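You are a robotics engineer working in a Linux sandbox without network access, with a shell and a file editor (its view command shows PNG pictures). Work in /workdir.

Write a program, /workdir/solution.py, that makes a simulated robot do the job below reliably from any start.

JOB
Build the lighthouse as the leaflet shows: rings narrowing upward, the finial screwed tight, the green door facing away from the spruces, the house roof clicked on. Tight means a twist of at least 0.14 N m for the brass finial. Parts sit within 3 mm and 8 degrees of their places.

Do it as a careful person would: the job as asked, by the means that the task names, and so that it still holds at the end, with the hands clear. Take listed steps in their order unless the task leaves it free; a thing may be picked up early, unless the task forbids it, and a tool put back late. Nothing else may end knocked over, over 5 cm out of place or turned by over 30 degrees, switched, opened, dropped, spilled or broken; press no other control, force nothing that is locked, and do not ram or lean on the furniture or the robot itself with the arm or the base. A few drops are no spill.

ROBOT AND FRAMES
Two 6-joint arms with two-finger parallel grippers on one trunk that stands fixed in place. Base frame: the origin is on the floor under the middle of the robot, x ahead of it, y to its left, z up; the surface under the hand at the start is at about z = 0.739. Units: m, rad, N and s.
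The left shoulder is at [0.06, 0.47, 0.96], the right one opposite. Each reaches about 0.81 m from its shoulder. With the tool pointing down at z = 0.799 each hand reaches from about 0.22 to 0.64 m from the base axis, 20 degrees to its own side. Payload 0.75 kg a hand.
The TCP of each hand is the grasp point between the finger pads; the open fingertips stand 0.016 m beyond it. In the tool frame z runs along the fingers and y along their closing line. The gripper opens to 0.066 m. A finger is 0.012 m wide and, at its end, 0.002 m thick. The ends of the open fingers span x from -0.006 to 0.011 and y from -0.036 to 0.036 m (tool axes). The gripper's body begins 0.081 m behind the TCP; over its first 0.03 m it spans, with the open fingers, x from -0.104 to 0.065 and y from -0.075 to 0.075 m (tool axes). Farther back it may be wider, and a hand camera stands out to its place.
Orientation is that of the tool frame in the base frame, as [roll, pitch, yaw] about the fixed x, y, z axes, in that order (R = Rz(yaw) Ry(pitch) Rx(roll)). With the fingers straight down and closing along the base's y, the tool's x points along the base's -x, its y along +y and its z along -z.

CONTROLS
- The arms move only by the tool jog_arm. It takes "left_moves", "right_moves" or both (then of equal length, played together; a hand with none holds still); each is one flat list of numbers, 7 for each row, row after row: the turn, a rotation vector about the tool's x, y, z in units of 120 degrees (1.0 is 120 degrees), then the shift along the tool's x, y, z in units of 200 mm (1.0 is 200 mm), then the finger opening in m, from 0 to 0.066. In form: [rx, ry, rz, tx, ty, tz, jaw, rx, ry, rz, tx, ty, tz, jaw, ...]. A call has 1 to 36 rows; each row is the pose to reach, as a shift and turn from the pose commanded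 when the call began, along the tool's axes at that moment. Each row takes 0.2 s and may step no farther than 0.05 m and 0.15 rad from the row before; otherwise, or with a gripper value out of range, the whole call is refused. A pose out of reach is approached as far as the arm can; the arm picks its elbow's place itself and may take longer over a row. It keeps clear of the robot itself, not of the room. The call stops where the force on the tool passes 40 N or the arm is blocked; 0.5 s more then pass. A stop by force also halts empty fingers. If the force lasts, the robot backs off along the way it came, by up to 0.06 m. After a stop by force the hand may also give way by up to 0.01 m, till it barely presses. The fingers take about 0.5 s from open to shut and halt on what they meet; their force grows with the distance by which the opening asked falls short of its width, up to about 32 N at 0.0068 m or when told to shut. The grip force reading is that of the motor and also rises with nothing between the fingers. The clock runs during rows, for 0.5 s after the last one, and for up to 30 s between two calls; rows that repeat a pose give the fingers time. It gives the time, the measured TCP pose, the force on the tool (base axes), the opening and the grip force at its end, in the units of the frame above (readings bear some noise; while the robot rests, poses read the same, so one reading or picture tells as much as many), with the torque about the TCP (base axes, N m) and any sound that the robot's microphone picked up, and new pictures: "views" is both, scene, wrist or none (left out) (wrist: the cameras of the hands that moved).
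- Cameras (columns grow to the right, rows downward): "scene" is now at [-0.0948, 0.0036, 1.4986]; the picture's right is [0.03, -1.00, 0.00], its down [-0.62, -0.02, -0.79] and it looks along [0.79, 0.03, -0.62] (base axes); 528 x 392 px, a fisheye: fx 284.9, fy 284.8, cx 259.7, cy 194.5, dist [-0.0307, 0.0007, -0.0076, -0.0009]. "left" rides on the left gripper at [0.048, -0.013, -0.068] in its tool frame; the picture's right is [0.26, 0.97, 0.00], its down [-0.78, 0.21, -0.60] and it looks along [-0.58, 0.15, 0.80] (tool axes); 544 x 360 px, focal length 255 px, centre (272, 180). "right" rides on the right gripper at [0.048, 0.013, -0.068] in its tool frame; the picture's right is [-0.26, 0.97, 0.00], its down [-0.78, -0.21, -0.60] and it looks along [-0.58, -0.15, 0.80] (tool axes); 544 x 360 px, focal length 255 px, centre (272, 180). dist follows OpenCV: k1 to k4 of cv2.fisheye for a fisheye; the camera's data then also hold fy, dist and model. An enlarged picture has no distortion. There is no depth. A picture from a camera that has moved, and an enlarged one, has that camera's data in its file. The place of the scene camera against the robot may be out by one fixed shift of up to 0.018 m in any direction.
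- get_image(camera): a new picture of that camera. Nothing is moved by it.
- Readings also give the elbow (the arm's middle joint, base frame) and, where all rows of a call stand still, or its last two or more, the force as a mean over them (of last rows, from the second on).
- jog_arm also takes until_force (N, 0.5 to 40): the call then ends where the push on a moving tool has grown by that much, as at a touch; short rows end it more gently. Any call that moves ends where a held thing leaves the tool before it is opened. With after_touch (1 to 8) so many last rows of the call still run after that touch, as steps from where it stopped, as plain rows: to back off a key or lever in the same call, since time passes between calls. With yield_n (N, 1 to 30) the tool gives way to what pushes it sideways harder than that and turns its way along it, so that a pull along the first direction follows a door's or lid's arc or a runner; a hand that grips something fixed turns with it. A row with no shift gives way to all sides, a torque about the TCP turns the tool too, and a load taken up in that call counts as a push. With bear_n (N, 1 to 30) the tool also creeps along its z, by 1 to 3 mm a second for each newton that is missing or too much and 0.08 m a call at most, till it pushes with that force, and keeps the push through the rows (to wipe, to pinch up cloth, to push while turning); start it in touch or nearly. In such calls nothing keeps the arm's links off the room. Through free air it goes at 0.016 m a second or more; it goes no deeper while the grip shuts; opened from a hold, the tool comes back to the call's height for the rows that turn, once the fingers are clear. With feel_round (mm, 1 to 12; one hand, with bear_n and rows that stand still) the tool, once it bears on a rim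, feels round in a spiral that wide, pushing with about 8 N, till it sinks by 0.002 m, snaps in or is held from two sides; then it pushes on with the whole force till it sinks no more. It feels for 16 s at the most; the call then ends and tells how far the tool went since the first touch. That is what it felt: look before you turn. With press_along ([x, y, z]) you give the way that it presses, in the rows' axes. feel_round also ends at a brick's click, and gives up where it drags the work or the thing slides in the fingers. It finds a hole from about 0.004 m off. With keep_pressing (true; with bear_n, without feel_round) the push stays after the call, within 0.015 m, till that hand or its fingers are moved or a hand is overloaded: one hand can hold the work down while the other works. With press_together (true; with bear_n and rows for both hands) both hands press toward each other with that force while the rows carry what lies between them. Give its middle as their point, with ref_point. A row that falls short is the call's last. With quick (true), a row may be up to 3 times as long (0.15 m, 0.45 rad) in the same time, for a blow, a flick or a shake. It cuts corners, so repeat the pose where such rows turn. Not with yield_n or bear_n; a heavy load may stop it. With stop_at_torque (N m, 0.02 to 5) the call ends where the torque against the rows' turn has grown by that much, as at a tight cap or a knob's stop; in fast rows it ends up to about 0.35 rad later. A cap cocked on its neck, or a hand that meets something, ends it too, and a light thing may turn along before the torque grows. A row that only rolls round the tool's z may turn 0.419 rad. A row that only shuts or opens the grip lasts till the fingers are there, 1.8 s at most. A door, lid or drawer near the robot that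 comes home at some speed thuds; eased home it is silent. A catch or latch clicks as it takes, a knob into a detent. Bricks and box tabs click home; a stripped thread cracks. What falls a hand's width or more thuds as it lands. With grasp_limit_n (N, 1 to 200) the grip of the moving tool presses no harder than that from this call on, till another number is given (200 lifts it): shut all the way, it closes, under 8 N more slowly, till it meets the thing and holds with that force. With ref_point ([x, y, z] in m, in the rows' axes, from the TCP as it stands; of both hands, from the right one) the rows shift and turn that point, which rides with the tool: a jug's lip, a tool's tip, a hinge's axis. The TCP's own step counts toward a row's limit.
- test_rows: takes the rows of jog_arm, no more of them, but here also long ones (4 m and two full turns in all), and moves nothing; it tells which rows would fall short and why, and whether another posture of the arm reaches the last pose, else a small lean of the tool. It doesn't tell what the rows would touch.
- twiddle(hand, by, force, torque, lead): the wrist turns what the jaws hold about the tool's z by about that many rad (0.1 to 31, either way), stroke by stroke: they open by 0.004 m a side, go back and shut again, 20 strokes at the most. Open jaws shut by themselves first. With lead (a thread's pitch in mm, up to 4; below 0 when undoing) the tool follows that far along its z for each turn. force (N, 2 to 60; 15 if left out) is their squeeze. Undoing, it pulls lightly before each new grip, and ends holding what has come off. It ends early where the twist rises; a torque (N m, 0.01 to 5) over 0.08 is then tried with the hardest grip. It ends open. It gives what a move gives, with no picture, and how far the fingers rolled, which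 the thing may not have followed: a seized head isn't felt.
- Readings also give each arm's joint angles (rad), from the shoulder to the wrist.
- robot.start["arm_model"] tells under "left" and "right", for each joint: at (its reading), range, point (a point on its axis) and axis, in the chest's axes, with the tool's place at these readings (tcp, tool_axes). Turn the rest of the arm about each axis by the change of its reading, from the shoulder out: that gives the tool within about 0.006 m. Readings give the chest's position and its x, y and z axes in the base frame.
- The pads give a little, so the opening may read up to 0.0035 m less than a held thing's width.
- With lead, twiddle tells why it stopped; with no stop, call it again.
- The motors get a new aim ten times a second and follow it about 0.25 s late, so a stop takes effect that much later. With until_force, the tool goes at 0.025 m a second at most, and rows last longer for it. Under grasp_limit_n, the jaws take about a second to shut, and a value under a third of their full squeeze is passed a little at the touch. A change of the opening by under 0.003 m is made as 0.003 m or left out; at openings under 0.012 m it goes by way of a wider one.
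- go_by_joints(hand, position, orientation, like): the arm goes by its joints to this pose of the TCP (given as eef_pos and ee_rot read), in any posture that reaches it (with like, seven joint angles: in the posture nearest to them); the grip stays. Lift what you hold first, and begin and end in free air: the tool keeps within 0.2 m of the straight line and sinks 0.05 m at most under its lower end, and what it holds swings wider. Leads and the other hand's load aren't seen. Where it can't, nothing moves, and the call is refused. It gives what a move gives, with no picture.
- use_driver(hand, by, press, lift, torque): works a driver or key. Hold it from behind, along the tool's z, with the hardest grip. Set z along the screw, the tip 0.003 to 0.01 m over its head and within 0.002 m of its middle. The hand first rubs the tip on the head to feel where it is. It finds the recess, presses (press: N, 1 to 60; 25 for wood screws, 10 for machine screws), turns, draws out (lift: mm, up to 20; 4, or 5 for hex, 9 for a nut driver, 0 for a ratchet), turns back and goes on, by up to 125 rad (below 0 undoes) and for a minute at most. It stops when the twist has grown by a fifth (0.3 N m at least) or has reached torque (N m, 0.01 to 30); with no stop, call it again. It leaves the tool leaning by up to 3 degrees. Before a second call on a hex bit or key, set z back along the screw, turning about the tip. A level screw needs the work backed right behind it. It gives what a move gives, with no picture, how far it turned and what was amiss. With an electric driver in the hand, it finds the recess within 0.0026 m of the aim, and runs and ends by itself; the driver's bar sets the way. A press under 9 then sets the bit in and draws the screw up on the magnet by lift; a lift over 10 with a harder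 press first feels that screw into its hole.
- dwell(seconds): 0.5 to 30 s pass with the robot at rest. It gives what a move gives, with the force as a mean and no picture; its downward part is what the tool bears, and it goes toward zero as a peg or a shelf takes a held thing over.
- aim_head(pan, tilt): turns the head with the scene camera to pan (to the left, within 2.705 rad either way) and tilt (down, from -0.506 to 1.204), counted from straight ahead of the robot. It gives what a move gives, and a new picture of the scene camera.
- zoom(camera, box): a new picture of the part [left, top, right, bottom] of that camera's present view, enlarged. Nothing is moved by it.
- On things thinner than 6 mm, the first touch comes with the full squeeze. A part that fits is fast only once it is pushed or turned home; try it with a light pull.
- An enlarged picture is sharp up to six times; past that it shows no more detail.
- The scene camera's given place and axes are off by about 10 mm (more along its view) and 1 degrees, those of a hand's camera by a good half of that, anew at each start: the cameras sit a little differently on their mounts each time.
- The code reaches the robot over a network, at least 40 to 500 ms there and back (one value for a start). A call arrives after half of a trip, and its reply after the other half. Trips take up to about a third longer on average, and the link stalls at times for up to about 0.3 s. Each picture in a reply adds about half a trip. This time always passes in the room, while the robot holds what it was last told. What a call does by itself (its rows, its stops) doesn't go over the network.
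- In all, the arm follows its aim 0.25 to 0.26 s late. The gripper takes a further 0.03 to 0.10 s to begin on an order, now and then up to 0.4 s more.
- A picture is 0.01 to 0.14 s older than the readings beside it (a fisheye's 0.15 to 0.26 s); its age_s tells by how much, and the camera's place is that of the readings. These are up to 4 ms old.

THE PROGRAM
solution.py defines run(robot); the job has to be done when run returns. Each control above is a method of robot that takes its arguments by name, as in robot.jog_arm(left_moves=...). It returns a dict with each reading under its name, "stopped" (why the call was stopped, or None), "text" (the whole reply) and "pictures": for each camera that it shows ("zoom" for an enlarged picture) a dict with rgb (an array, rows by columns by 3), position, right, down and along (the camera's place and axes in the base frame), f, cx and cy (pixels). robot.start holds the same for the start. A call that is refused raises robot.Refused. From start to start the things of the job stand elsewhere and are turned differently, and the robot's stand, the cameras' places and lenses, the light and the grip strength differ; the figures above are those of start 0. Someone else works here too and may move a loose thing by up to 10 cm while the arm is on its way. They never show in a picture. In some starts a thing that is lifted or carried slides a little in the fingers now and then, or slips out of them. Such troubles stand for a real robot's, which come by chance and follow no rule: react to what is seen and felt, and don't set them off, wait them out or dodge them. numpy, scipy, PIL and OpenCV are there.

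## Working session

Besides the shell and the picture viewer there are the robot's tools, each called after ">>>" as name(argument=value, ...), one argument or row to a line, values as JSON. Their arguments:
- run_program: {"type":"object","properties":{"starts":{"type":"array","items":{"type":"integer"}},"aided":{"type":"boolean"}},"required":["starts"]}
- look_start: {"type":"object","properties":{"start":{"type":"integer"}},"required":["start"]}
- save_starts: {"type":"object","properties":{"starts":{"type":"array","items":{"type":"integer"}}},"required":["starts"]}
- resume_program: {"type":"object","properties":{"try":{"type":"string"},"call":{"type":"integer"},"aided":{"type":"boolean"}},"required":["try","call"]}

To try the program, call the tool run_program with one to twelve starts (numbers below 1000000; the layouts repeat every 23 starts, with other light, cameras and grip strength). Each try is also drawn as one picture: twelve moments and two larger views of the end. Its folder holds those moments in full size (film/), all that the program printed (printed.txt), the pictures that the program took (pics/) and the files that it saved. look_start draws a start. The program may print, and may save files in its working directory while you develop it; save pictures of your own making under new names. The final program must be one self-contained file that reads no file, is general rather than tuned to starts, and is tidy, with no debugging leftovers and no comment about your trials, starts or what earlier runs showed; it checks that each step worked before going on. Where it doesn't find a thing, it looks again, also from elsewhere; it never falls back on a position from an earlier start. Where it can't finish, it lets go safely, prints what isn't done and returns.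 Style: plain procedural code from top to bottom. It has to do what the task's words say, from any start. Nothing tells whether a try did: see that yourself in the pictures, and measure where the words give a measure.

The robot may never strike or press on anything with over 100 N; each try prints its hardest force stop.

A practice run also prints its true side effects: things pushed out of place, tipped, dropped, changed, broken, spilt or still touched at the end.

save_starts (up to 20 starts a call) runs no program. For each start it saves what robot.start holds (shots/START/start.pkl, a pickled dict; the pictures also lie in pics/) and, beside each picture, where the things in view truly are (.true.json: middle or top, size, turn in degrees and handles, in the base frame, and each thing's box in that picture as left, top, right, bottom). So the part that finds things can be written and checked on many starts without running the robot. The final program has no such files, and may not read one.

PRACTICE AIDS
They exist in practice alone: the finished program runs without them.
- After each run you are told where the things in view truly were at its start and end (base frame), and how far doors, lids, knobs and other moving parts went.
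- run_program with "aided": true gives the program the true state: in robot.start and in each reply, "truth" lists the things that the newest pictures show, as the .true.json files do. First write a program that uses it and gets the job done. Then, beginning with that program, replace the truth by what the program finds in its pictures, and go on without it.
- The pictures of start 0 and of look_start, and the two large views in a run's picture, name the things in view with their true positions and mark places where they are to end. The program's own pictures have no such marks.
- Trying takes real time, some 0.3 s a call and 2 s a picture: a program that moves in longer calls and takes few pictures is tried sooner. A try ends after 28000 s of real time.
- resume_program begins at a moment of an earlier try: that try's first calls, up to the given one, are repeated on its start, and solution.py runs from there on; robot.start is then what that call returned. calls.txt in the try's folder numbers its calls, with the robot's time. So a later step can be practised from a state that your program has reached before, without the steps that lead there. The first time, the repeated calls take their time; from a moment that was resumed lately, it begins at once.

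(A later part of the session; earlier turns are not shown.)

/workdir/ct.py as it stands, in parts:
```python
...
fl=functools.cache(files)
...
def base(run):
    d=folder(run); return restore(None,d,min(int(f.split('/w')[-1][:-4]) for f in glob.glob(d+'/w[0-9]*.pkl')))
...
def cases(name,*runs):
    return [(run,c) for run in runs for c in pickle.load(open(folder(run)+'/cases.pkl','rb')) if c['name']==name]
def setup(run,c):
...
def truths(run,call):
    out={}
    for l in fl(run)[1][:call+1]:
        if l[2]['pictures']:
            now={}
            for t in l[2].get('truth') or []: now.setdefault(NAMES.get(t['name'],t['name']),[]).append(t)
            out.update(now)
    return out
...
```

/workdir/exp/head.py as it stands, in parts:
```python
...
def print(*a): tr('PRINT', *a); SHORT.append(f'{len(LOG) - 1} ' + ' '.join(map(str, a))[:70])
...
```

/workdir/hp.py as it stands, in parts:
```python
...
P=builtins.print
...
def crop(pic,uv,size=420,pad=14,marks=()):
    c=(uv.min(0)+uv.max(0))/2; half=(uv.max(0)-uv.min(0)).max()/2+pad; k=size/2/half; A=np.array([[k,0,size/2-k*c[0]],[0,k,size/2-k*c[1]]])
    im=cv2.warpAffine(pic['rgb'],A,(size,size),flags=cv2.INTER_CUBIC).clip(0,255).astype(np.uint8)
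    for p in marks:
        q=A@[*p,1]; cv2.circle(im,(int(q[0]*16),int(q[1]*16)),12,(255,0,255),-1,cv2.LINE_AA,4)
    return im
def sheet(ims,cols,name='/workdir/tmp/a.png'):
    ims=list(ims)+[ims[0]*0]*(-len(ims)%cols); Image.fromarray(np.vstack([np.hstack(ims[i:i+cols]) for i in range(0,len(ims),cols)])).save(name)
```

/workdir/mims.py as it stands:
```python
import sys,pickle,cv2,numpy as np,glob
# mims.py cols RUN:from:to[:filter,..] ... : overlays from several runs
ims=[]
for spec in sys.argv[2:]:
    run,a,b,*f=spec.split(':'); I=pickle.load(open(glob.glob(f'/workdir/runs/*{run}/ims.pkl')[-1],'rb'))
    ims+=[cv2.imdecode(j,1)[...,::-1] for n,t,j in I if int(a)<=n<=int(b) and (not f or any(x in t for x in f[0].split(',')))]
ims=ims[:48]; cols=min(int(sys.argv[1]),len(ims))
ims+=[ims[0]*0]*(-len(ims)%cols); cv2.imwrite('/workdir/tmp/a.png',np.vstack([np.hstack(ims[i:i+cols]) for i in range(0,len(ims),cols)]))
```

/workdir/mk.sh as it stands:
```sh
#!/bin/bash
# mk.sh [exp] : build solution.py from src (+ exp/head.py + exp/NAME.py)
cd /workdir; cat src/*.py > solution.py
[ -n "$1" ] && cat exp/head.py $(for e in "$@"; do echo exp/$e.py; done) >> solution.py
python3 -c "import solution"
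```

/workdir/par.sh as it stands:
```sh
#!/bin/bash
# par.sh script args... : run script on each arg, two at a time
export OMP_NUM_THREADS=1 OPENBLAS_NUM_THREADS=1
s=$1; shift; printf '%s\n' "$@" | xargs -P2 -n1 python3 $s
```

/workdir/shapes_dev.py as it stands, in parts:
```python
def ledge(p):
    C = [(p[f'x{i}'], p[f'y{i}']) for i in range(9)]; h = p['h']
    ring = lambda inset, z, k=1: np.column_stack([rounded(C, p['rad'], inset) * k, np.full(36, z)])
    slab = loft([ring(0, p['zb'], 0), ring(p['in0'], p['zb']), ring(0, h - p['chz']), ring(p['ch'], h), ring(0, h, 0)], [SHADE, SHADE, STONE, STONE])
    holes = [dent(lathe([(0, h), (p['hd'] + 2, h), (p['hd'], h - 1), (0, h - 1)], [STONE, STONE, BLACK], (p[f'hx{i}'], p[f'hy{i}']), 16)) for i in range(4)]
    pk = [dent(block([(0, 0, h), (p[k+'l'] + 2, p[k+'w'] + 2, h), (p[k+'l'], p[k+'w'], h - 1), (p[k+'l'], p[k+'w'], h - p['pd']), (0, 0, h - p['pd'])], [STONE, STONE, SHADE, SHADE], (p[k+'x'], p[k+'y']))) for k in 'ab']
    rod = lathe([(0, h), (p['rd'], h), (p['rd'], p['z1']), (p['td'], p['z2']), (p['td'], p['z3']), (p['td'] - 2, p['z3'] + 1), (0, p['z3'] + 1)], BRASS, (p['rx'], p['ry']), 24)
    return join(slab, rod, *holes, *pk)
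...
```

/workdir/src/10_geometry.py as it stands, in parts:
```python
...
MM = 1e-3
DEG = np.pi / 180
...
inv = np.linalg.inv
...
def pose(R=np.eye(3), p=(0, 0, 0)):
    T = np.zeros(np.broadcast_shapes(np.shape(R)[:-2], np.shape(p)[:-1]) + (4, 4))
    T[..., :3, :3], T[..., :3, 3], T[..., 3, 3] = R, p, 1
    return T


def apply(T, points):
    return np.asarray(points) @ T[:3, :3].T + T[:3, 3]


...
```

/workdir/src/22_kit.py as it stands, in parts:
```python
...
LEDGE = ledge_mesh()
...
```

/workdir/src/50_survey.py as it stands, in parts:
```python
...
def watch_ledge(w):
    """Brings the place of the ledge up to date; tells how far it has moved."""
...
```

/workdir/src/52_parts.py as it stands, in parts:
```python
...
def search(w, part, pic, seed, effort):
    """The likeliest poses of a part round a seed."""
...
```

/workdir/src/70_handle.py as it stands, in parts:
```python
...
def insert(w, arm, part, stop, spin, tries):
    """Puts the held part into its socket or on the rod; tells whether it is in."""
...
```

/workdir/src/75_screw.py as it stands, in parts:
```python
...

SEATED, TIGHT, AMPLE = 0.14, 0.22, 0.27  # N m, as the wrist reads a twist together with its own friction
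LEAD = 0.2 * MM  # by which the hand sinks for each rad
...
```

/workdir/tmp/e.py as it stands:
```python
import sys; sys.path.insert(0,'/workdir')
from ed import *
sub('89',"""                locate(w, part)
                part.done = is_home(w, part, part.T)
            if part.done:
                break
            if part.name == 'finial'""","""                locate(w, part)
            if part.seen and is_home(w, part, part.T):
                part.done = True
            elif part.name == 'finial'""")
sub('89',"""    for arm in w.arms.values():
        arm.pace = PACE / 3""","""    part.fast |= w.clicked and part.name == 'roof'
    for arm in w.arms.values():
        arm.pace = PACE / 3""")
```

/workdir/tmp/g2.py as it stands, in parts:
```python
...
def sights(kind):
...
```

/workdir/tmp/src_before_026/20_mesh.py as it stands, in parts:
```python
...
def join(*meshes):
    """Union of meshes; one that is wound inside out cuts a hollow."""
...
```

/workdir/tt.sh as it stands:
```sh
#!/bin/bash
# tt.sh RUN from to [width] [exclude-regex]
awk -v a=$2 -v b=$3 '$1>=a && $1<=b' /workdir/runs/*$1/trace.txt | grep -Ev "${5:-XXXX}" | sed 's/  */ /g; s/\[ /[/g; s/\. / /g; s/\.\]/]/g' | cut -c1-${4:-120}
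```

```bash
cd /workdir && ./tt.sh 026_start1 0 40 150; ./par.sh tmp/d1.py {0..11} 2>&1 | cut -c1-200 | tail -30
```

```text
0 ===== finial 1s
0 sits True [0 0 0] [-0 0 45]
0 saved
0 stroke left lean 23 angle 150 [-0.97, 0.81, 0.69, 0.39, 1.61, -1.47]
2 seat [-0.5 0.3 0.5] [0.1 0.1 -0 ] [(0, 0.0), (168, 0.92), (59, 0.74)]
10 straddle [0 0 0.5] in tool [6.7 0.9 18.9]
11 grip 0.0 (20,) gap 20.0 off [-0.3 -0.6 0.9] F [-1.5 1.6 0 ]
12 swing 120 [1.1 2.3 0.2] rot [0.1 0.3 0.8] F [-4.4 3.3 -0.2] M [-0.06, -0.12, 0.15] roll 0.093 gap 20.0 grip 20.7
13 swing 15 [2.2 3.7 -0.1] rot [0.2 -0.2 0.5] F [-3.9 4.5 -0.2] M [-0.07, -0.13, 0.09] roll 0.029 gap 19.5 grip 18.6
14 swing 15 [4 5.3 -0.2] rot [0.7 0.2 1.2] F [-4.7 6.8 -0.6] M [-0.03, -0.13, 0.2] roll 0.137 gap 19.2 grip 17.3
16 grip 0.036 () gap 36.2 off [0.7 0 0.1] F [2.1 -2.1 0.4]
17 swing -150 [0.3 1.3 -1.8] rot [0.6 -0 -0.4] F [-3.5 7.7 -2.7] M [-0.1, -0.02, -0.04] roll -0.000 gap 36.2 grip 0.0
17 twist 0.2 turns 0.4 196s
18 seat [0.3 0.2 0.6] [0.1 -0.1 -0 ] [(0, 0.0), (177, 0.86), (38, 0.91)]
21 straddle [0 0 0.7] in tool [7.2 0.1 20.7]
22 grip 0.0 (200,) gap 19.2 off [-1 -0.1 -1.2] F [3.7 -3.8 -0.3]
23 swing 7 [0.2 0.1 0.1] rot [-0.4 -0.2 0.7] F [3.6 -6.2 1.8] M [0.2, 0.15, 0.18] roll 0.074 gap 19.0 grip 31.9
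24 swing 7 [0.4 0.1 0.3] rot [-0.4 -0.2 1.3] F [5.4 -7.2 0.4] M [0.1, 0.09, 0.25] roll 0.185 gap 19.0 grip 31.9
25 swing 7 [0.5 0.1 0.4] rot [-0.3 -0.3 1.5] F [4.2 -5.4 0.7] M [0.14, 0.08, 0.27] roll 0.192 gap 19.2 grip 32.4
27 grip 0.036 () gap 36.2 off [-0.2 0.1 0 ] F [2.8 -3.4 0.8]
28 swing -22 [-0.7 0.6 0.9] rot [0.1 -0.2 -0.2] F [-5.6 7.9 -2.2] M [-0.15, -0.02, -0.02] roll 0.036 gap 36.2 grip 0.0
28 twist 0.27 turns 0.5 321s
28 let go [-0.7 0.6 0.9] rot [0.1 -0.2 -0.2] F [-5.6 7.9 -2.2] M [-0.15, -0.02, -0.02] roll 0.036 gap 36.2 grip 0.0
30 grip 0.052 () gap 52.2 off [-0.2 0 0.4] F [4 -5.7 1.8]
35 ledge moved 0.8
36 sits True [1 -0.1 -0.1] [0.5 -1.7 -0.5]
36 confirm True [0.83, 0.83]
14 s 0 
18 s 1 
23 s 3 
27 s 2 
17 s 4 
18 s 5 large white ring e0 s0.97 tilt 0 [ 5.  2. -1.] true tilt 0
20 s 6 
22 s 7 
18 s 8 
35 s 9 house e2 s0.71 tilt 90 [0. 1. 1.] true tilt 90
17 s 10 
18 s 11 
```

```bash
cd /workdir && ./tt.sh 021_start1 1095 1175 170 "straddle|grip 0.036|sits" | sed 's/rot.*F /F /' | head -70
```

```text
1100 grip 0.0 (20,) gap 19.5 off [0.5 1 -0.8] F [6 -8.8 0.4]
1101 swing 150 [-2.5 -1.9 -0.1] F [-8.8 2.5 -0.3] M [-0.14, -0.1, 0.09] roll 0.022 gap 19.5 grip 18.7
1104 swing -150 [-0.2 -0.3 2.3] F [-4.5 7.3 -2.8] M [-0.08, -0.06, -0.05] roll -0.009 gap 36.5 grip 0.0
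1108 grip 0.0 (20,) gap 20.0 off [1.1 -0.6 0.5] F [-3.3 4.8 -0.9]
1109 ~ jog_arm stopped in row 3 (left hand): the torque grew by the amount asked; the commanded pose is now the measured one
1112 swing -2 [0.7 -1.1 13.4] F [-0.2 1.1 1.1] M [0.1, 0.05, -0.01] roll -0.053 gap 36.0 grip 0.1
1116 grip 0.0 () gap 20.0 off [-1 -0.1 -1.3] F [3.3 -3.8 0.6]
1117 swing 5 [0.3 -0.4 0 ] F [5.9 -8.6 0.1] M [0.06, 0.0, 0.08] roll 0.053 gap 20.0 grip 31.9
1118 swing 5 [0.3 -0.6 0.3] F [7.1 -10.6 -0.9] M [0.18, 0.12, 0.04] roll -0.044 gap 20.0 grip 32.0
1119 swing 5 [0.5 -0.7 0.5] F [6.7 -9.3 0.2] M [0.15, -0.02, 0.06] roll 0.001 gap 20.0 grip 32.3
1120 swing 5 [0.4 -0.8 0.7] F [4.7 -8.1 0.3] M [0.03, -0.08, 0.01] roll 0.002 gap 20.0 grip 31.6
1121 swing 5 [0.4 -1 0.9] F [4.6 -7.6 -0.1] M [0.04, -0.08, 0.04] roll 0.023 gap 19.8 grip 31.7
1122 swing 5 [0.5 -0.8 1.1] F [7.8 -10.8 -0.7] M [-0.05, 0.0, 0.04] roll 0.056 gap 20.0 grip 31.7
1123 swing 5 [0.6 -1.2 1.1] F [6.9 -8.7 -0.9] M [0.01, -0.01, 0.05] roll 0.042 gap 20.0 grip 32.0
1124 swing 5 [0.3 -0.9 1.7] F [6.2 -8.4 0.2] M [0.12, -0.07, 0.05] roll -0.005 gap 19.8 grip 32.1
1125 swing 5 [0.4 -1.2 1.7] F [7.5 -9.9 -0.1] M [0.0, 0.06, 0.07] roll 0.071 gap 19.8 grip 32.2
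1126 swing 5 [0.3 -1.3 2 ] F [8.3 -8.6 0.5] M [0.07, 0.1, 0.05] roll 0.034 gap 19.8 grip 31.8
1127 swing 5 [0.1 -1.1 2.3] F [5.7 -8.2 0.6] M [0.1, -0.05, 0.07] roll 0.020 gap 19.8 grip 32.4
1128 swing 5 [0 -1.6 2.2] F [6.2 -9.1 0.3] M [0.07, -0.11, 0.07] roll 0.018 gap 19.8 grip 31.5
1131 swing -60 [-0.5 0.4 3.6] F [-6.2 7.7 -2.5] M [-0.11, -0.08, -0.06] roll -0.002 gap 35.7 grip 0.0
1131 tight False [3.1 19.8 7.4 2.9 3.3 1.9]
1136 grip 0.0 (20,) gap 20.0 off [-0.4 -0.6 1.5] F [-4.1 5.1 0.2]
1137 swing 150 [-0.9 -1.9 0.4] F [-5.8 3.1 -2 ] M [-0.17, -0.14, 0.19] roll 0.095 gap 19.5 grip 18.9
1140 swing -150 [-1 -0.4 0.4] F [-5.4 7.9 -2.1] M [-0.11, -0.03, -0.05] roll -0.003 gap 36.5 grip 0.0
1146 grip 0.0 (20,) gap 20.0 off [-2.7 -1.3 -5.9] F [-1.6 2.8 -0.7]
1147 ~ jog_arm stopped in row 5 (left hand): the torque grew by the amount asked; the commanded pose is now the measured one
1150 swing -17 [-0.5 -0.2 10.5] F [-4.1 7.2 -1.5] M [-0.07, -0.02, -0.06] roll -0.028 gap 36.2 grip 0.0
1155 grip 0.0 () gap 19.8 off [1 -0.4 1.4] F [-3.5 6.3 -0.4]
1156 swing 5 [-0 -0.2 0.3] F [7 -9.2 -0.6] M [0.12, 0.06, 0.13] roll 0.070 gap 19.8 grip 31.8
1157 swing 5 [-0.3 -0.3 0 ] F [5.8 -7.6 1.1] M [-0.02, 0.04, 0.11] roll 0.103 gap 19.5 grip 32.3
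1158 swing 5 [-0.5 -0.5 0.3] F [4 -7 0] M [0.02, 0.02, 0.11] roll 0.092 gap 19.5 grip 32.2
1159 swing 5 [-0.4 -0.5 0.7] F [4.4 -8.1 -0.4] M [0.07, 0.12, 0.11] roll 0.066 gap 19.5 grip 32.6
1160 swing 5 [-0.3 -0.4 0.8] F [6.7 -9.3 -0.5] M [-0.01, 0.12, 0.1] roll 0.091 gap 19.2 grip 32.0
1161 swing 5 [0.2 -0.5 1 ] F [6.3 -8.1 0.2] M [0.08, 0.08, 0.16] roll 0.116 gap 19.0 grip 32.1
1162 swing 5 [0.4 -0.7 1.1] F [4.3 -6.6 0.1] M [0.11, 0.21, 0.18] roll 0.129 gap 19.0 grip 32.0
1163 swing 5 [0.3 -0.7 1.4] F [4.3 -5.5 -1.3] M [0.01, 0.0, 0.09] roll 0.079 gap 19.0 grip 31.9
1164 swing 5 [0.3 -0.9 1.2] F [6.2 -9.1 -0.5] M [0.15, 0.13, 0.13] roll 0.075 gap 19.0 grip 32.6
1165 swing 5 [0.3 -1 1.3] F [6.1 -9.2 -1 ] M [0.12, 0.11, 0.13] roll 0.090 gap 19.0 grip 32.4
1166 swing 5 [0.5 -1.2 1.7] F [6.4 -8.5 -0.8] M [0.17, 0.11, 0.16] roll 0.105 gap 19.0 grip 31.7
1167 swing 5 [0.6 -1.4 1.9] F [4.9 -7.5 -0.4] M [0.11, 0.1, 0.13] roll 0.101 gap 19.0 grip 31.9
1170 swing -59 [-1.1 -1.2 2.6] F [-5.1 6.6 -1.9] M [-0.09, -0.06, -0.06] roll -0.015 gap 36.0 grip 0.0
1170 tight False [3.6 23.9 5.3 0.6 2.2 4.5]
1175 grip 0.0 (20,) gap 20.0 off [-1 -0.6 0.4] F [-0.6 0.1 2.5]
```

```bash
cd /workdir && for r in 019_start0 019_start7 021_start8 021_start11 023_start1 024_start1 025_start1; do echo "## $r $(grep -m1 -o 'stroke.*angle [0-9]*' runs/$r/trace.txt)"; grep -E "swing|PRINT|~|grip 0.0 " runs/$r/trace.txt | tail -34 | python3 -c "
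import sys,re
o=[]
for l in sys.stdin:
    m=re.search(r'swing (-?\d+).*M \[.*, (.*)\] roll (\S+) gap (\S+)',l)
    if m: o.append(f'{m[1]}:{float(m[2])*100:.0f}/{float(m[3])*100:.0f}/{m[4]}')
    elif 'grip 0.0' in l: o.append('G'+re.search(r'\((.*?)\)',l)[1])
    elif 'torque' in l: o.append('STOP')
print(' '.join(o))"; done
```

```text
## 019_start0 stroke left lean 0 angle 300
G20, STOP -14:-4/-4/35.6 G 5:3/3/19.5 5:4/4/19.5 5:4/4/19.5 5:3/3/19.5 5:5/5/19.5 5:4/4/19.5 5:3/3/19.5 5:2/2/19.5 5:2/2/19.5 5:4/4/19.5 5:2/2/19.5 5:5/5/19.5 -59:3/3/35.6 G20, 300:4/4/19.5 -300:-6/-6/36.3 G20, 300:4/4/19.8 -299:4/4/35.6 G20, STOP -44:2/2/36.3 G 5:16/16/18.8 5:16/16/18.8 5:19/19/18.8 5:19/19/18.8 5:29/29/18.8 -24:0/0/36.0
## 019_start7 stroke left lean 0 angle 300
G20, 300:2/2/19.4 -300:-2/-2/36.5 G20, STOP -54:-2/-2/35.9 G 5:5/5/19.4 5:2/2/19.4 5:-2/-2/19.4 5:1/1/19.4 5:4/4/19.4 5:5/5/19.4 5:3/3/19.4 5:4/4/19.4 5:-1/-1/19.4 5:2/2/19.4 5:3/3/19.4 5:4/4/19.4 -59:-2/-2/36.5 G20, 300:5/5/18.9 -300:2/2/35.9 G20, 300:5/5/19.7 -300:-2/-2/35.9 G20, STOP -264:0/-0/35.6 G 5:23/23/19.2 5:27/27/19.4 -9:-1/-1/35.4
## 021_start8 stroke right lean 0 angle 300
5:6/6/18.7 5:2/2/18.7 5:5/5/18.7 5:8/8/18.7 5:1/1/18.7 5:3/3/18.7 -60:-5/-5/35.7 G20, 300:4/4/19.0 -300:-2/-2/36.1 G20, 300:0/0/18.1 -300:-2/-2/36.1 G20, 300:6/6/19.2 -300:1/1/36.3 G20, 300:5/5/18.9 -300:0/-0/35.9 G20, 300:4/4/19.2 -300:-4/-4/36.2 G20, 300:5/5/18.3 -300:-1/-1/36.3 G20, STOP -101:-1/-1/36.3 G 5:11/11/18.5 5:21/21/18.5 5:27/27/18.5 -14:-2/-2/35.5
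## 021_start11 stroke left lean 0 angle 300
G8, G G8, G G20, 300:3/3/21.1 -300:-5/-5/36.3 G20, 300:1/1/20.4 -300:2/2/35.5 G20, 300:1/1/20.7 -299:-2/-2/35.9 G20, 300:4/4/21.1 -300:-2/-2/35.9 G20, 300:4/4/20.4 -300:-4/-4/36.3 G20, 300:7/6/21.1 -300:2/2/35.9 G20, STOP -195:-4/-4/35.9 G 5:1/1/20.4 5:7/7/20.0 5:14/14/20.0 5:24/24/20.0 5:22/22/20.0 5:30/30/20.0 -29:0/0/36.3
## 023_start1 stroke left lean 23 angle 150
G 10:5/-7/19.8 10:7/-1/19.8 10:11/9/19.8 10:6/5/19.8 10:6/-2/19.8 10:3/-3/19.8 10:3/-5/19.5 10:4/-1/19.0 10:17/15/19.0 10:27/22/19.0 10:17/21/19.2 10:24/22/19.8 10:16/13/20.0 10:10/6/19.5 10:16/12/19.0 -150:-3/1/36.0 G 10:9/-2/19.0 10:29/28/19.2 -20:-10/-5/36.0
## 024_start1 stroke left lean 23 angle 150
G20, 70:-1/-4/19.5 -70:-6/-3/35.5 G20, 150:21/18/19.5 -149:-4/1/35.5 G 9:26/16/19.0 9:31/23/19.0 9:28/22/19.5 9:23/17/20.0 9:15/11/19.8 9:6/-2/19.2 9:19/14/19.0 -62:-7/-2/36.0
## 025_start1 
```

```bash
cd /workdir && sed -i 's/0.14, 0.22, 0.27  # N m/0.14, 0.22, 0.29  # N m/' src/75_screw.py && ./mk.sh full
```

```text
(no output)
```

>>> run_program(
  starts=[33,24,29,26],
  aided=true,
)

```text
start 33: the program ran to its end; ended at 2004 s after 1014 calls; force stops 0; side effects: none; picture: runs/027_start33/film.png
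truly, at the start (base frame, m): granite ledge middle [0.572, 0.049, 0.842], turned 90.0 degrees; tower plinth middle [0.396, 0.229, 0.749], turned 112.0 degrees; large red ring middle [0.521, 0.373, 0.762], turned -88.0 degrees; large white ring middle [0.408, 0.517, 0.745], turned 162.0 degrees; medium red ring middle [0.63, 0.351, 0.762], turned 177.0 degrees; medium white ring middle [0.4, 0.376, 0.762], turned -71.0 degrees; small red ring middle [0.626, 0.488, 0.762], turned 165.0 degrees; small white ring middle [0.524, 0.293, 0.762], turned -88.0 degrees; railed gallery middle [0.519, 0.452, 0.761], turned -88.0 degrees; amber lens middle [0.446, -0.298, 0.763], turned -179.0 degrees; lantern window middle [0.443, -0.196, 0.765], turned -88.0 degrees; lantern dome middle [0.531, 0.233, 0.744], turned -173.0 degrees; keeper house middle [0.451, -0.125, 0.769], turned 175.0 degrees; brick chimney middle [0.377, -0.134, 0.751], turned -168.0 degrees; oil shed middle [0.567, -0.367, 0.749], turned -76.0 degrees; toy spruce middle [0.631, -0.124, 0.775], turned -88.0 degrees
truly, at the end (base frame, m): granite ledge middle [0.385, 0.036, 0.842], turned 25.0 degrees; tower plinth middle [0.306, 0.031, 0.761], turned 98.0 degrees; large red ring middle [0.305, 0.031, 0.777], turned -122.0 degrees; large white ring middle [0.305, 0.031, 0.797], turned 158.0 degrees; medium red ring middle [0.305, 0.031, 0.817], turned 8.0 degrees; medium white ring middle [0.306, 0.03, 0.836], turned -35.0 degrees; small red ring middle [0.306, 0.03, 0.856], turned 56.0 degrees; railed gallery middle [0.305, 0.031, 0.896], turned -141.0 degrees; lantern dome middle [0.305, 0.031, 0.931], turned -172.0 degrees; keeper house middle [0.406, 0.018, 0.768], turned -155.0 degrees; brick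 chimney middle [0.406, 0.018, 0.809], turned -155.0 degrees; oil shed middle [0.476, 0.037, 0.768], turned 25.0 degrees; toy spruce middle [0.413, 0.108, 0.779], turned -35.0 degrees; toy spruce middle [0.371, 0.091, 0.779], turned 26.0 degrees; toy spruce middle [0.461, 0.096, 0.779], turned 179.0 degrees; fog bell middle [0.354, -0.038, 0.773], turned -143.0 degrees
1015 calls 4016s; 102 ledge moved 29.9; 169 shed: it is not where it was; 814 dome: stopped in row 5 (left hand): the held thing left the tool; the ; 1014 The lighthouse is built.

start 24: the program ran to its end; ended at 1951 s after 985 calls; force stops 0; side effects: none; picture: runs/027_start24/film.png
truly, at the start (base frame, m): granite ledge middle [0.47, -0.033, 0.844], turned -170.0 degrees; tower plinth middle [0.463, 0.292, 0.759], turned 22.0 degrees; large red ring middle [0.561, 0.297, 0.763], turned 175.0 degrees; large white ring middle [0.4, 0.394, 0.763], turned 41.0 degrees; medium red ring middle [0.613, 0.159, 0.755], turned 167.0 degrees; medium white ring middle [0.379, 0.287, 0.756], turned -101.0 degrees; small red ring middle [0.567, 0.428, 0.755], turned 16.0 degrees; small white ring middle [0.501, 0.182, 0.763], turned -150.0 degrees; railed gallery middle [0.51, 0.372, 0.763], turned -87.0 degrees; amber lens middle [0.368, -0.304, 0.747], turned 19.0 degrees; lantern window middle [0.376, -0.356, 0.749], turned -31.0 degrees; lantern dome middle [0.632, 0.264, 0.763], turned -148.0 degrees; keeper house middle [0.556, -0.192, 0.77], turned -79.0 degrees; brick chimney middle [0.399, -0.404, 0.752], turned -21.0 degrees; oil shed middle [0.678, -0.26, 0.754], turned -21.0 degrees; toy spruce middle [0.63, -0.159, 0.771], turned -32.0 degrees
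truly, at the end (base frame, m): granite ledge middle [0.374, 0.031, 0.844], turned -127.0 degrees; tower plinth middle [0.443, 0.074, 0.763], turned -141.0 degrees; large red ring middle [0.443, 0.074, 0.778], turned 33.0 degrees; large white ring middle [0.442, 0.074, 0.798], turned 156.0 degrees; medium red ring middle [0.443, 0.074, 0.818], turned 121.0 degrees; medium white ring middle [0.442, 0.074, 0.838], turned 95.0 degrees; small red ring middle [0.442, 0.074, 0.858], turned -143.0 degrees; railed gallery middle [0.442, 0.074, 0.897], turned -128.0 degrees; lantern window middle [0.441, 0.073, 0.91], turned 114.0 degrees; lantern dome middle [0.442, 0.074, 0.933], turned -160.0 degrees; keeper house middle [0.347, 0.037, 0.769], turned -127.0 degrees; oil shed middle [0.295, -0.014, 0.77], turned 53.0 degrees; toy spruce middle [0.413, -0.011, 0.781], turned -43.0 degrees; toy spruce middle [0.335, -0.058, 0.781], turned -53.0 degrees; toy spruce middle [0.384, -0.046, 0.781], turned -49.0 degrees; fog bell middle [0.366, 0.111, 0.774], turned -142.0 degrees
986 calls 4004s; 110 ledge moved 11.1; 972 ledge moved 4.9; 985 The lighthouse is built.

start 29: the program ran to its end; ended at 2729 s after 1465 calls; force stops 0; side effects: none; picture: runs/027_start29/film.png
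truly, at the start (base frame, m): granite ledge middle [0.503, -0.016, 0.86], turned 93.0 degrees; tower plinth middle [0.444, 0.196, 0.772], turned -89.0 degrees; large red ring middle [0.529, 0.28, 0.777], turned -89.0 degrees; large white ring middle [0.388, 0.424, 0.759], turned 5.0 degrees; medium red ring middle [0.638, 0.147, 0.77], turned -105.0 degrees; medium white ring middle [0.39, 0.278, 0.771], turned 116.0 degrees; small red ring middle [0.68, 0.36, 0.768], turned 98.0 degrees; small white ring middle [0.531, 0.198, 0.777], turned -89.0 degrees; railed gallery middle [0.527, 0.363, 0.776], turned -89.0 degrees; amber lens middle [0.381, -0.287, 0.76], turned -15.0 degrees; lantern window middle [0.386, -0.357, 0.762], turned 173.0 degrees; lantern dome middle [0.649, 0.291, 0.776], turned -151.0 degrees; keeper house middle [0.482, -0.287, 0.784], turned 42.0 degrees; brick chimney middle [0.452, -0.355, 0.783], turned -143.0 degrees; oil shed middle [0.621, -0.4, 0.784], turned 103.0 degrees; toy spruce middle [0.506, -0.173, 0.769], turned 155.0 degrees
truly, at the end (base frame, m): granite ledge middle [0.399, -0.011, 0.86], turned 43.0 degrees; tower plinth middle [0.444, 0.196, 0.772], turned -89.0 degrees; large red ring middle [0.529, 0.28, 0.777], turned -89.0 degrees; large white ring middle [0.388, 0.424, 0.759], turned 5.0 degrees; medium red ring middle [0.638, 0.147, 0.77], turned -105.0 degrees; medium white ring middle [0.39, 0.278, 0.771], turned 116.0 degrees; small red ring middle [0.68, 0.36, 0.768], turned 98.0 degrees; small white ring middle [0.531, 0.198, 0.777], turned -89.0 degrees; railed gallery middle [0.527, 0.363, 0.776], turned -89.0 degrees; amber lens middle [0.381, -0.287, 0.76], turned -15.0 degrees; lantern window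 middle [0.386, -0.357, 0.762], turned 173.0 degrees; lantern dome middle [0.649, 0.291, 0.776], turned -151.0 degrees; keeper house middle [0.426, -0.023, 0.783], turned 43.0 degrees; oil shed middle [0.489, 0.018, 0.783], turned -136.0 degrees; toy spruce middle [0.515, -0.171, 0.767], turned 167.0 degrees; toy spruce middle [0.595, -0.174, 0.785], turned 84.0 degrees
1466 calls 3334s; ed shed; 441 unconfirmed shed; 507 unconfirmed shed; 579 unconfirmed shed; 649 unconfirmed shed; 701 unconfirmed shed; 701 NOT DONE shed; 736 unconfirmed house; 875 unconfirmed house; 966 unconfirmed house; 1019 house: it is nowhere to be seen; 1086 house: it is nowhere to be seen; 1187 unconfirmed house; 1236 unconfirmed house; 1387 unconfirmed house; 1465 unconfirmed house; 1465 NOT DONE house; 13, in send
    reply = note(w, w.robot.jog_arm(**{arm.hand + '_moves': np.ravel(rows).tolist()}, **options))
                    ~~~~~~~~~~~~~~~^^^^^^^^^^^^^^^^^^^^^^^^^^^^^^^^^^^^^^^^^^^^^^^^^^^^^^^^^^^^^
  File "solution.py", line 2146, in f
    if len(LOG) > CAP[0] or t - T0 > CAP[1] or sum('NOT DONE' in x for x in SHORT) >= CAP[2]: raise SystemError('cap')
                                                                                              ^^^^^^^^^^^^^^^^^^^^^^^^
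SystemError: cap

start 26: the program ran to its end; ended at 2520 s after 1261 calls; force stops 0; side effects: none; picture: runs/027_start26/film.png
truly, at the start (base frame, m): granite ledge middle [0.499, 0.005, 0.852], turned -91.0 degrees; tower plinth middle [0.419, 0.213, 0.763], turned 71.0 degrees; large red ring middle [0.54, 0.294, 0.767], turned -88.0 degrees; large white ring middle [0.442, 0.384, 0.767], turned -180.0 degrees; medium red ring middle [0.604, 0.216, 0.767], turned 113.0 degrees; medium white ring middle [0.453, 0.291, 0.767], turned -88.0 degrees; small red ring middle [0.657, 0.392, 0.767], turned -57.0 degrees; small white ring middle [0.499, 0.203, 0.767], turned -128.0 degrees; railed gallery middle [0.538, 0.378, 0.767], turned -88.0 degrees; amber lens middle [0.402, -0.365, 0.751], turned -10.0 degrees; lantern window middle [0.398, -0.305, 0.753], turned -82.0 degrees; lantern dome middle [0.631, 0.324, 0.767], turned 90.0 degrees; keeper house middle [0.585, -0.176, 0.775], turned 38.0 degrees; brick chimney middle [0.395, -0.401, 0.756], turned 85.0 degrees; toy spruce middle [0.418, -0.176, 0.776], turned 145.0 degrees; toy spruce middle [0.658, -0.257, 0.782], turned -88.0 degrees
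truly, at the end (base frame, m): granite ledge middle [0.371, 0.088, 0.852], turned -43.0 degrees; tower plinth middle [0.334, 0.163, 0.767], turned 62.0 degrees; large red ring middle [0.334, 0.164, 0.783], turned 106.0 degrees; large white ring middle [0.334, 0.163, 0.804], turned -166.0 degrees; medium red ring middle [0.334, 0.163, 0.825], turned 134.0 degrees; medium white ring middle [0.334, 0.163, 0.846], turned -61.0 degrees; small red ring middle [0.334, 0.164, 0.867], turned -94.0 degrees; railed gallery middle [0.334, 0.164, 0.908], turned -133.0 degrees; lantern window middle [0.334, 0.162, 0.921], turned 46.0 degrees; lantern dome middle [0.334, 0.164, 0.944], turned 61.0 degrees; keeper house middle [0.36, 0.06, 0.774], turned -43.0 degrees; oil shed middle [0.407, 0.0, 0.774], turned -44.0 degrees; toy spruce middle [0.458, 0.037, 0.786], turned -163.0 degrees; toy spruce middle [0.419, 0.123, 0.786], turned -39.0 degrees; toy spruce middle [0.452, 0.089, 0.786], turned -59.0 degrees; fog bell middle [0.286, 0.089, 0.779], turned -57.0 degrees
1262 calls 6603s; 103 ledge moved 13.1; 1015 ledge moved 3.6; 1016 unconfirmed finial; 1027 finial: stopped in row 6 (left hand): the arm was blocked (hand on som; 1029 left arm: stopped in row 8 (left hand): the arm was blocked; the comma; 1031 left arm: stopped in row 8 (left hand): the arm was blocked; the comma; 1052 ledge moved 60.1; 1071 finial: stopped in row 5 (left hand): the held thing left the tool; th; 1097 finial: the ledge is not where it was; 1114 ledge moved 33.8; 1121 finial: stopped in row 7 (left hand): the held thing left the tool; th; 1132 ledge moved 14.5; 1165 unconfirmed finial; 1179 finial: stopped in row 6 (left hand): the held thing left the tool; th; 1199 ledge moved 60.5; 1261 The lighthouse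 is built.
```

```bash
cd /workdir; grep -E "calibrated|confirm |sits|=====|tow|ledge" runs/027_start29/trace.txt | head -30 | cut -c1-200; python3 mims.py 8 027_start29:100:760:conf
```

```text
74 calibrated 0.9780840300233244 0.7479809599044723 [ 20.3 -12.   -0.6 -44.5  23.9  39.7   0.4  -0.4  -2.1  -2.   -0.9  -1.3   9.3] [ 17.6  -5.4  -0.  -35.9  -7.5  -1.6   0.2   0.7   0.8   0.   -0.3  
85 sits False [ 188.3 -367.6   -6.8] [ -2.4   5.3 -79. ]
85 sits False [ 156.8 -408.2   -6.7] [ -2.5   5.5 -77.2]
85 sits False [ 112.  -252.3  -12.9] [ -3.3   4.7 -91.9]
85 sits False [ 148.9 -404.5    2.3] [ -3.    4.1 -93.4]
85 sits False [ 148.1 -404.1    3.3] [ -2.1   3.9 -78.7]
85 sits False [ 148.4 -404.3    2.9] [ -2.9   3.4 -94.9]
85 sits False [ 157.4 -408.5   -7.3] [ -3.    5.1 -89. ]
85 sits False [ 157.  -408.3   -6.8] [ -2.4   5.3 -79. ]
85 sits False [ 112.1 -252.3  -13.1] [ -3.3   4.6 -90. ]
85 sits False [ 156.8 -408.2   -6.7] [ -2.5   5.5 -77.2]
85 sits False [ 112.  -252.3  -12.9] [ -3.3   4.7 -91.9]
85 sits False [ 148.9 -404.5    2.3] [ -3.    4.1 -93.4]
85 sits False [ 148.1 -404.1    3.3] [ -2.1   3.9 -78.7]
85 sits False [ 148.4 -404.3    2.9] [ -2.9   3.4 -94.9]
85 sits False [ 38.6 375.1 -51.7] [  5.8   4.1 -78.6]
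85 ===== shed 212s
85 tow right [-165.   60.   -0.] [ -0.    0.  -51.1] over 1.24>0.06
98 ledge moved 2.2
123 PRINT ledge moved 19.2
134 towed off by [15.6 -9.6  0. ] [ 0.  -0.   2.8] [0.578, 0.503]
134 sits False [ 120.  -416.5    0.4] [ 2.8  3.2 58.3]
157 sits True [1.4 0.9 1.2] [-2.7  3.   0.3]
176 sits False [-0.  -0.7 -4.8] [  -0.3    2.3 -179.9]
176 confirm False [0.9, 0.43]
199 sits False [-6.4 -3.6 -0.8] [-0.7  5.2 -1.1]
222 sits True [ 1.2 -2.  -1.3] [ 0.6  0.9 -0.1]
241 sits False [-0.1 -1.  -6.9] [4.1 0.5 2.7]
241 confirm False [0.89, 0.54]
264 sits False [-6.1 -2.9 -0.9] [-0.   5.2 -0.7]
```

View /workdir/tmp/a.png

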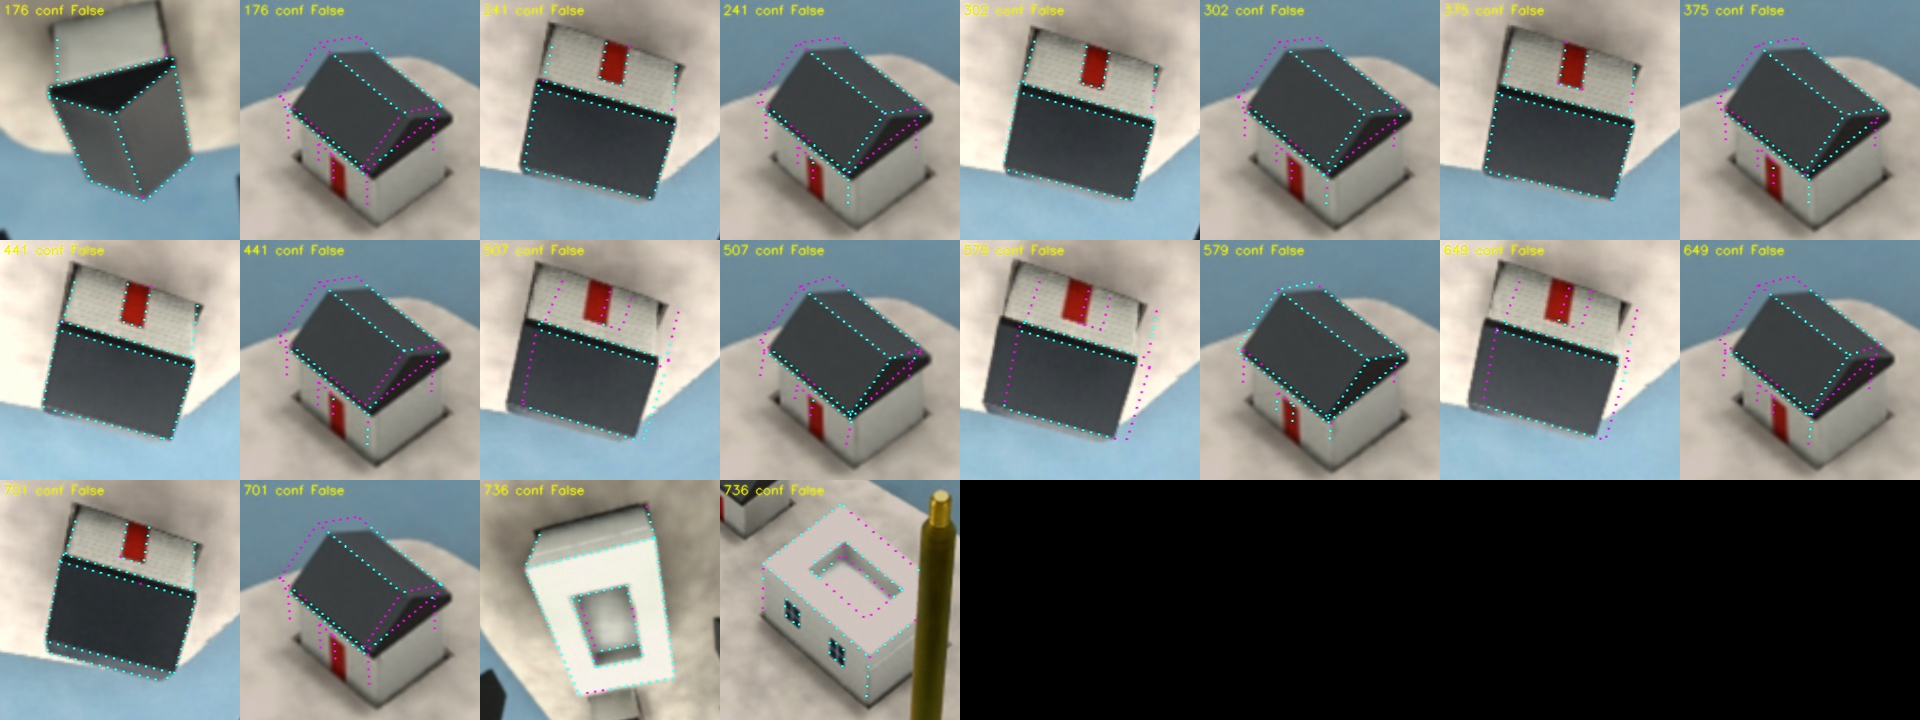

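```bash
cd /workdir && cat > tmp/g1.py <<'E'
import sys; sys.path.insert(0,'/workdir')
from ct import *
run='027_start29'
for run,c in cases('confirm',run)[:2]:
    w,arm,part=setup(run,c); led=truths(run,c['call'])['granite ledge'][0]
    P(apply(w.ledge,(LEDGE['V'].min(0)*[1,1,0]+LEDGE['V'].max(0))/2)/MM,np.arctan2(w.ledge[1,0],w.ledge[0,0])/DEG,led['centre'],led['yaw'])
b=base(run); P(apply(b.ledge,(LEDGE['V'].min(0)*[1,1,0]+LEDGE['V'].max(0))/2)/MM,np.arctan2(b.ledge[1,0],b.ledge[0,0])/DEG,truths(run,80)['granite ledge'][0])
f0=S.fit; ims=[]
def g(sights,*a,**k):
    r=f0(sights,*a,**k); s=sights[0]; T=w.head@s['place'](r[0]); P(round(s['support'],2),T[:2,3]/MM,round(np.arctan2(T[1,0],T[0,0])/DEG,1))
    if len(ims)<2: ims.append(crop(s['pic'],s['line']['uv'],760,marks=s['line']['uv']))
    return r
S.fit=g; watch_ledge(w); sheet(ims,2)
E
python3 tmp/g1.py
```

```text
[402.3 -10.5 859. ] 44.582386242213985 [0.399, -0.012, 0.86] 42.0
[402.4 -10.5 859. ] 44.429253555221266 [0.399, -0.012, 0.86] 42.0
[501.8 -14.9 859. ] 92.80516606686972 {'name': 'granite ledge', 'centre': [0.503, -0.016, 0.86], 'size': [0.253, 0.175, 0.223], 'yaw': 93.0, 'tilt': 0, 'foot_top_z': [0.749, 0.972]}
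0.55 [402.8 -10.8] 44.5
0.51 [402.8 -11. ] 44.4
0.51 [402.8 -10.9] 44.4
0.52 [402.8 -11. ] 44.4
0.51 [402.9 -10.9] 44.4
0.5 [402.6 -11.1] 44.3
0.49 [402.4 -11.3] 44.1
0.25 [398.2 -10.3] -136.4
0.25 [398.1 -10.2] -136.6
```

View /workdir/tmp/a.png

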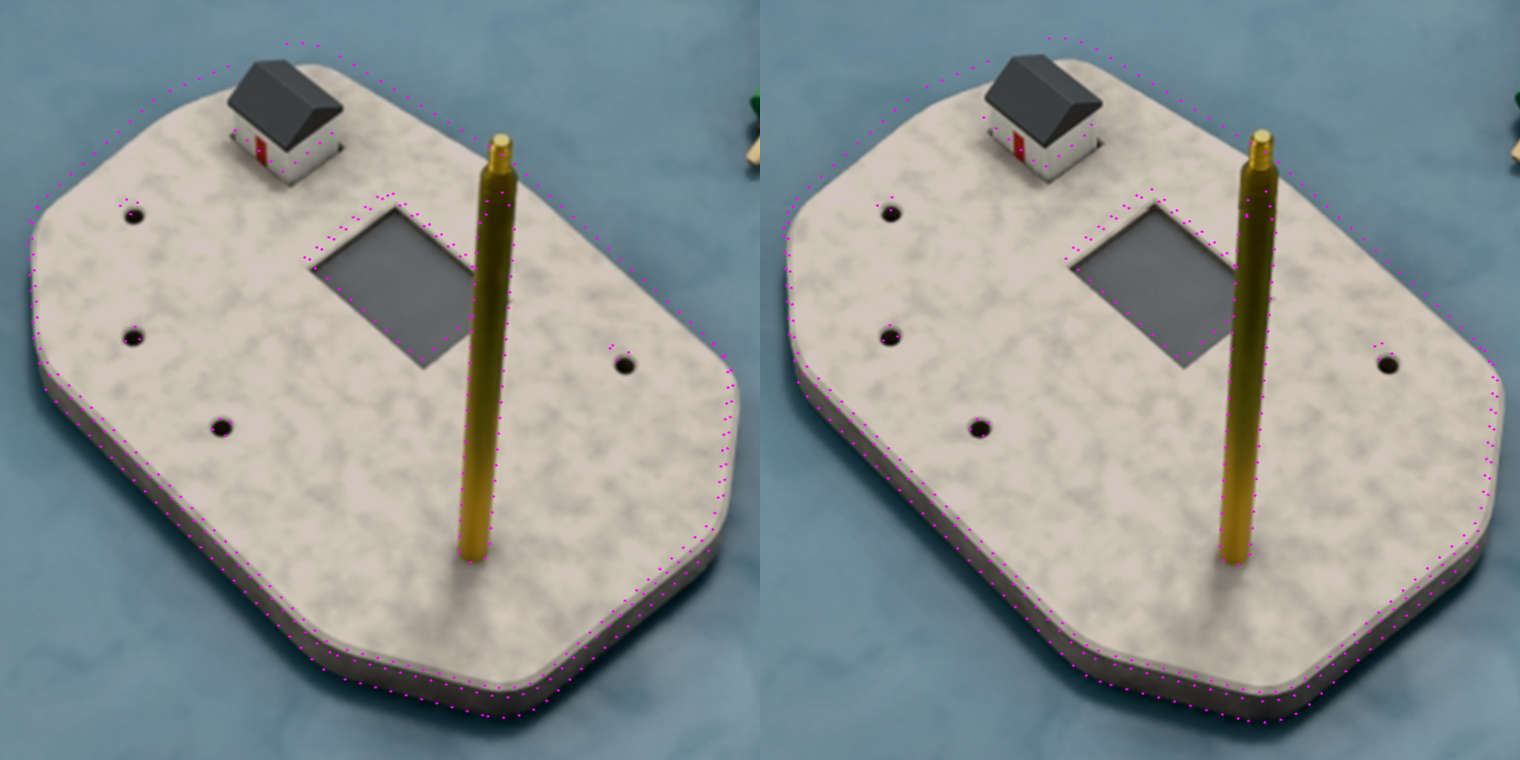

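```bash
cd /workdir && cat > tmp/g2.py <<'E'
import sys; sys.path.insert(0,'/workdir')
from ct import *
run='027_start29'
for k in (80,112,123,176,241,700): P(k,truths(run,k)['granite ledge'][0],truths(run,k)['shed'][0]['tilt'])
for r in '019_start0 019_start3 019_start5 019_start7 020_start2 020_start4 020_start6 020_start9 021_start1 021_start8 021_start10 021_start11 027_start33 027_start24 027_start26 027_start29'.split():
    b=base(r); L=fl(r)[1]; p=next(l[2]['pictures']['zoom'] for l in L if 'zoom' in l[2]['pictures']); G=pose(np.array([p['right'],p['down'],p['along']]).T,p['position'])
    t=truths(r,80)['granite ledge'][0]
    P(r,(b.head-G)[:3,3]/MM,np.round(((inv(G)@b.head)[:3,:3]-np.eye(3)).ravel()*1e3).astype(int).tolist(),round(b.size*258-t['size'][0]*1e3,1),round((b.table-t['foot_top_z'][0])/MM,1))
E
python3 tmp/g2.py; ./tt.sh 027_start29 85 135 160 "sits"
```

```text
80 {'name': 'granite ledge', 'centre': [0.503, -0.016, 0.86], 'size': [0.253, 0.175, 0.223], 'yaw': 93.0, 'tilt': 0, 'foot_top_z': [0.749, 0.972]} 0
112 {'name': 'granite ledge', 'centre': [0.399, -0.012, 0.86], 'size': [0.253, 0.175, 0.223], 'yaw': 42.0, 'tilt': 0, 'foot_top_z': [0.749, 0.972]} 0
123 {'name': 'granite ledge', 'centre': [0.399, -0.012, 0.86], 'size': [0.253, 0.175, 0.223], 'yaw': 42.0, 'tilt': 0, 'foot_top_z': [0.749, 0.972]} 0
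176 {'name': 'granite ledge', 'centre': [0.399, -0.012, 0.86], 'size': [0.253, 0.175, 0.223], 'yaw': 42.0, 'tilt': 0, 'foot_top_z': [0.749, 0.972]} 0
241 {'name': 'granite ledge', 'centre': [0.399, -0.012, 0.86], 'size': [0.253, 0.175, 0.223], 'yaw': 42.0, 'tilt': 0, 'foot_top_z': [0.749, 0.972]} 0
700 {'name': 'granite ledge', 'centre': [0.399, -0.012, 0.86], 'size': [0.253, 0.175, 0.223], 'yaw': 42.0, 'tilt': 0, 'foot_top_z': [0.749, 0.972]} 0
019_start0 [-4.8 -0.5  0.3] [0, 0, 10, 0, 0, 14, 2, -17, -2] -0.3 -0.6
019_start3 [-1.8  7.7 -3.5] [0, -1, 13, 1, 0, 12, -3, -20, -5] 0.6 -2.4
019_start5 [7.6 8.7 0.7] [0, 7, -3, -7, 0, -3, 5, 1, 0] 0.4 -1.2
019_start7 [ 13.3  -1.3 -13.6] [0, -10, -3, 10, 0, -7, -7, 13, 1] -0.0 -0.5
020_start2 [-7.7 -7.6 -6.7] [0, -11, 2, 11, 0, -8, -8, 4, -2] 0.7 -1.7
020_start4 [-8.7  6.8 -0.8] [0, 4, 3, -4, 0, 1, 0, -8, -4] -0.5 -1.2
020_start6 [  7.7 -10.6 -13.2] [0, 16, -7, -16, 0, 7, 12, -10, 0] 0.2 -1.3
020_start9 [12.4 -5.3 -4.2] [0, 11, -8, -11, 0, 6, 8, -9, -2] -0.3 -1.2
021_start1 [ 7.1 10.3  9.3] [0, 12, 4, -12, 0, 6, 8, -11, -2] 0.0 -1.6
021_start8 [-17.7  14.   13.8] [0, -12, -4, 12, 0, 8, -2, -8, -3] 0.4 -1.5
021_start10 [ 15.5  -4.5 -13.5] [0, 7, -14, -7, 0, -9, 8, 8, -2] -0.8 -0.4
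021_start11 [ 20.8  -9.5 -11.3] [0, 8, -18, -8, 0, -16, 1, 22, -4] -0.9 -0.0
027_start33 [ 5.1 -6.7 14.3] [0, -4, 8, 4, 0, 0, -3, 3, -1] -0.4 -0.5
027_start24 [ 14.3  -4.2 -17.8] [0, 6, 9, -6, 0, -1, 3, -2, 1] 0.2 -1.0
027_start26 [33.8 -8.6 -9.6] [0, 12, 12, -12, 0, -3, 5, -4, -3] 0.5 -2.4
027_start29 [70.5 -8.7 51.5] [0, -5, -8, 5, 0, 65, 0, 10, -4] -0.7 -1.0
85 found bell post [666.7 -280.6 748.3] tilt 6 0.87
85 found spruce [627.5 -326.3 753.2] tilt 5 0.84
85 found spruce [582 -170.7 747.6] tilt 5 0.84
85 found spruce [496.7 -139.8 752 ] tilt 63 0.86
85 found shed [608.5 -394.3 765.7] tilt 4 0.89
85 found house [477.5 -285.5 767.6] tilt 4 0.87
85 found roof [558.4 -305.6 766.1] tilt 4 0.92
85 found chimney [451 -354.4 766.3] tilt 4 0.86
85 found plinth [439.6 196.5 766.4] tilt 6 0.80
85 found large red ring [517.5 281.1 766.2] tilt 5 0.96
85 found large white ring [383.9 425.6 748.8] tilt 4 0.93
85 found medium red ring [619.5 154.1 760.4] tilt 34 0.80
85 found medium white ring [394.5 279.6 761.5] tilt 34 0.80
85 found small red ring [647.8 358.9 768.1] tilt 94 0.86
85 found small white ring [522.3 199.1 765 ] tilt 0 0.91
85 found gallery [516.3 363.9 765.1] tilt 0 0.76
85 found lens [381.3 -288.2 749.3] tilt 5 0.95
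85 found window [387.1 -358.2 749.4] tilt 4 0.87
85 found dome [628.3 291.6 766 ] tilt 4 0.95
85 found finial [378.8 -244 748 ] tilt 0 0.84
85 plan bell post 1.7 g0.1r32>38G0
85 plan spruce 0.8 g0.1r-17>-22G0
85 plan spruce 1.5 g0.1r-30>-30G0
85 plan spruce 1.3 g0.1r26>-37G0
85 plan shed 3.5 g0.0r-4>-8R g0.1l-23>-22G0
85 plan house 1.8 g1.0r35>37G0
85 ===== shed 212s
85 tow right [-165 60 -0] [-0 0 -51.1] over 1.24>0.06
98 ledge moved 2.2
103 grip 0.0 () gap 9.4 off [0.8 -0 -0.1] F [-2.9 -1.8 1.5]
106 on 0.0 [312.5 -36.1 809.2] lag -3.0 F [5.4 -7.8 1.2]
106 let go [8.9 -8 -3 ] rot [0 0.3 -1.3] F [5.4 -7.8 1.2] M [0.1, -0.08, 0.09] roll -0.047 gap 9.6 grip 32.5
108 grip 0.066 () gap 65.6 off [1.7 -1.9 1.5] F [1.1 4.9 -0.7]
123 PRINT ledge moved 19.2
134 towed off by [15.6 -9.6 0 ] [0 -0 2.8] [0.578, 0.503]
134 plan shed 1.9 g1.0r-29>-30G0
```

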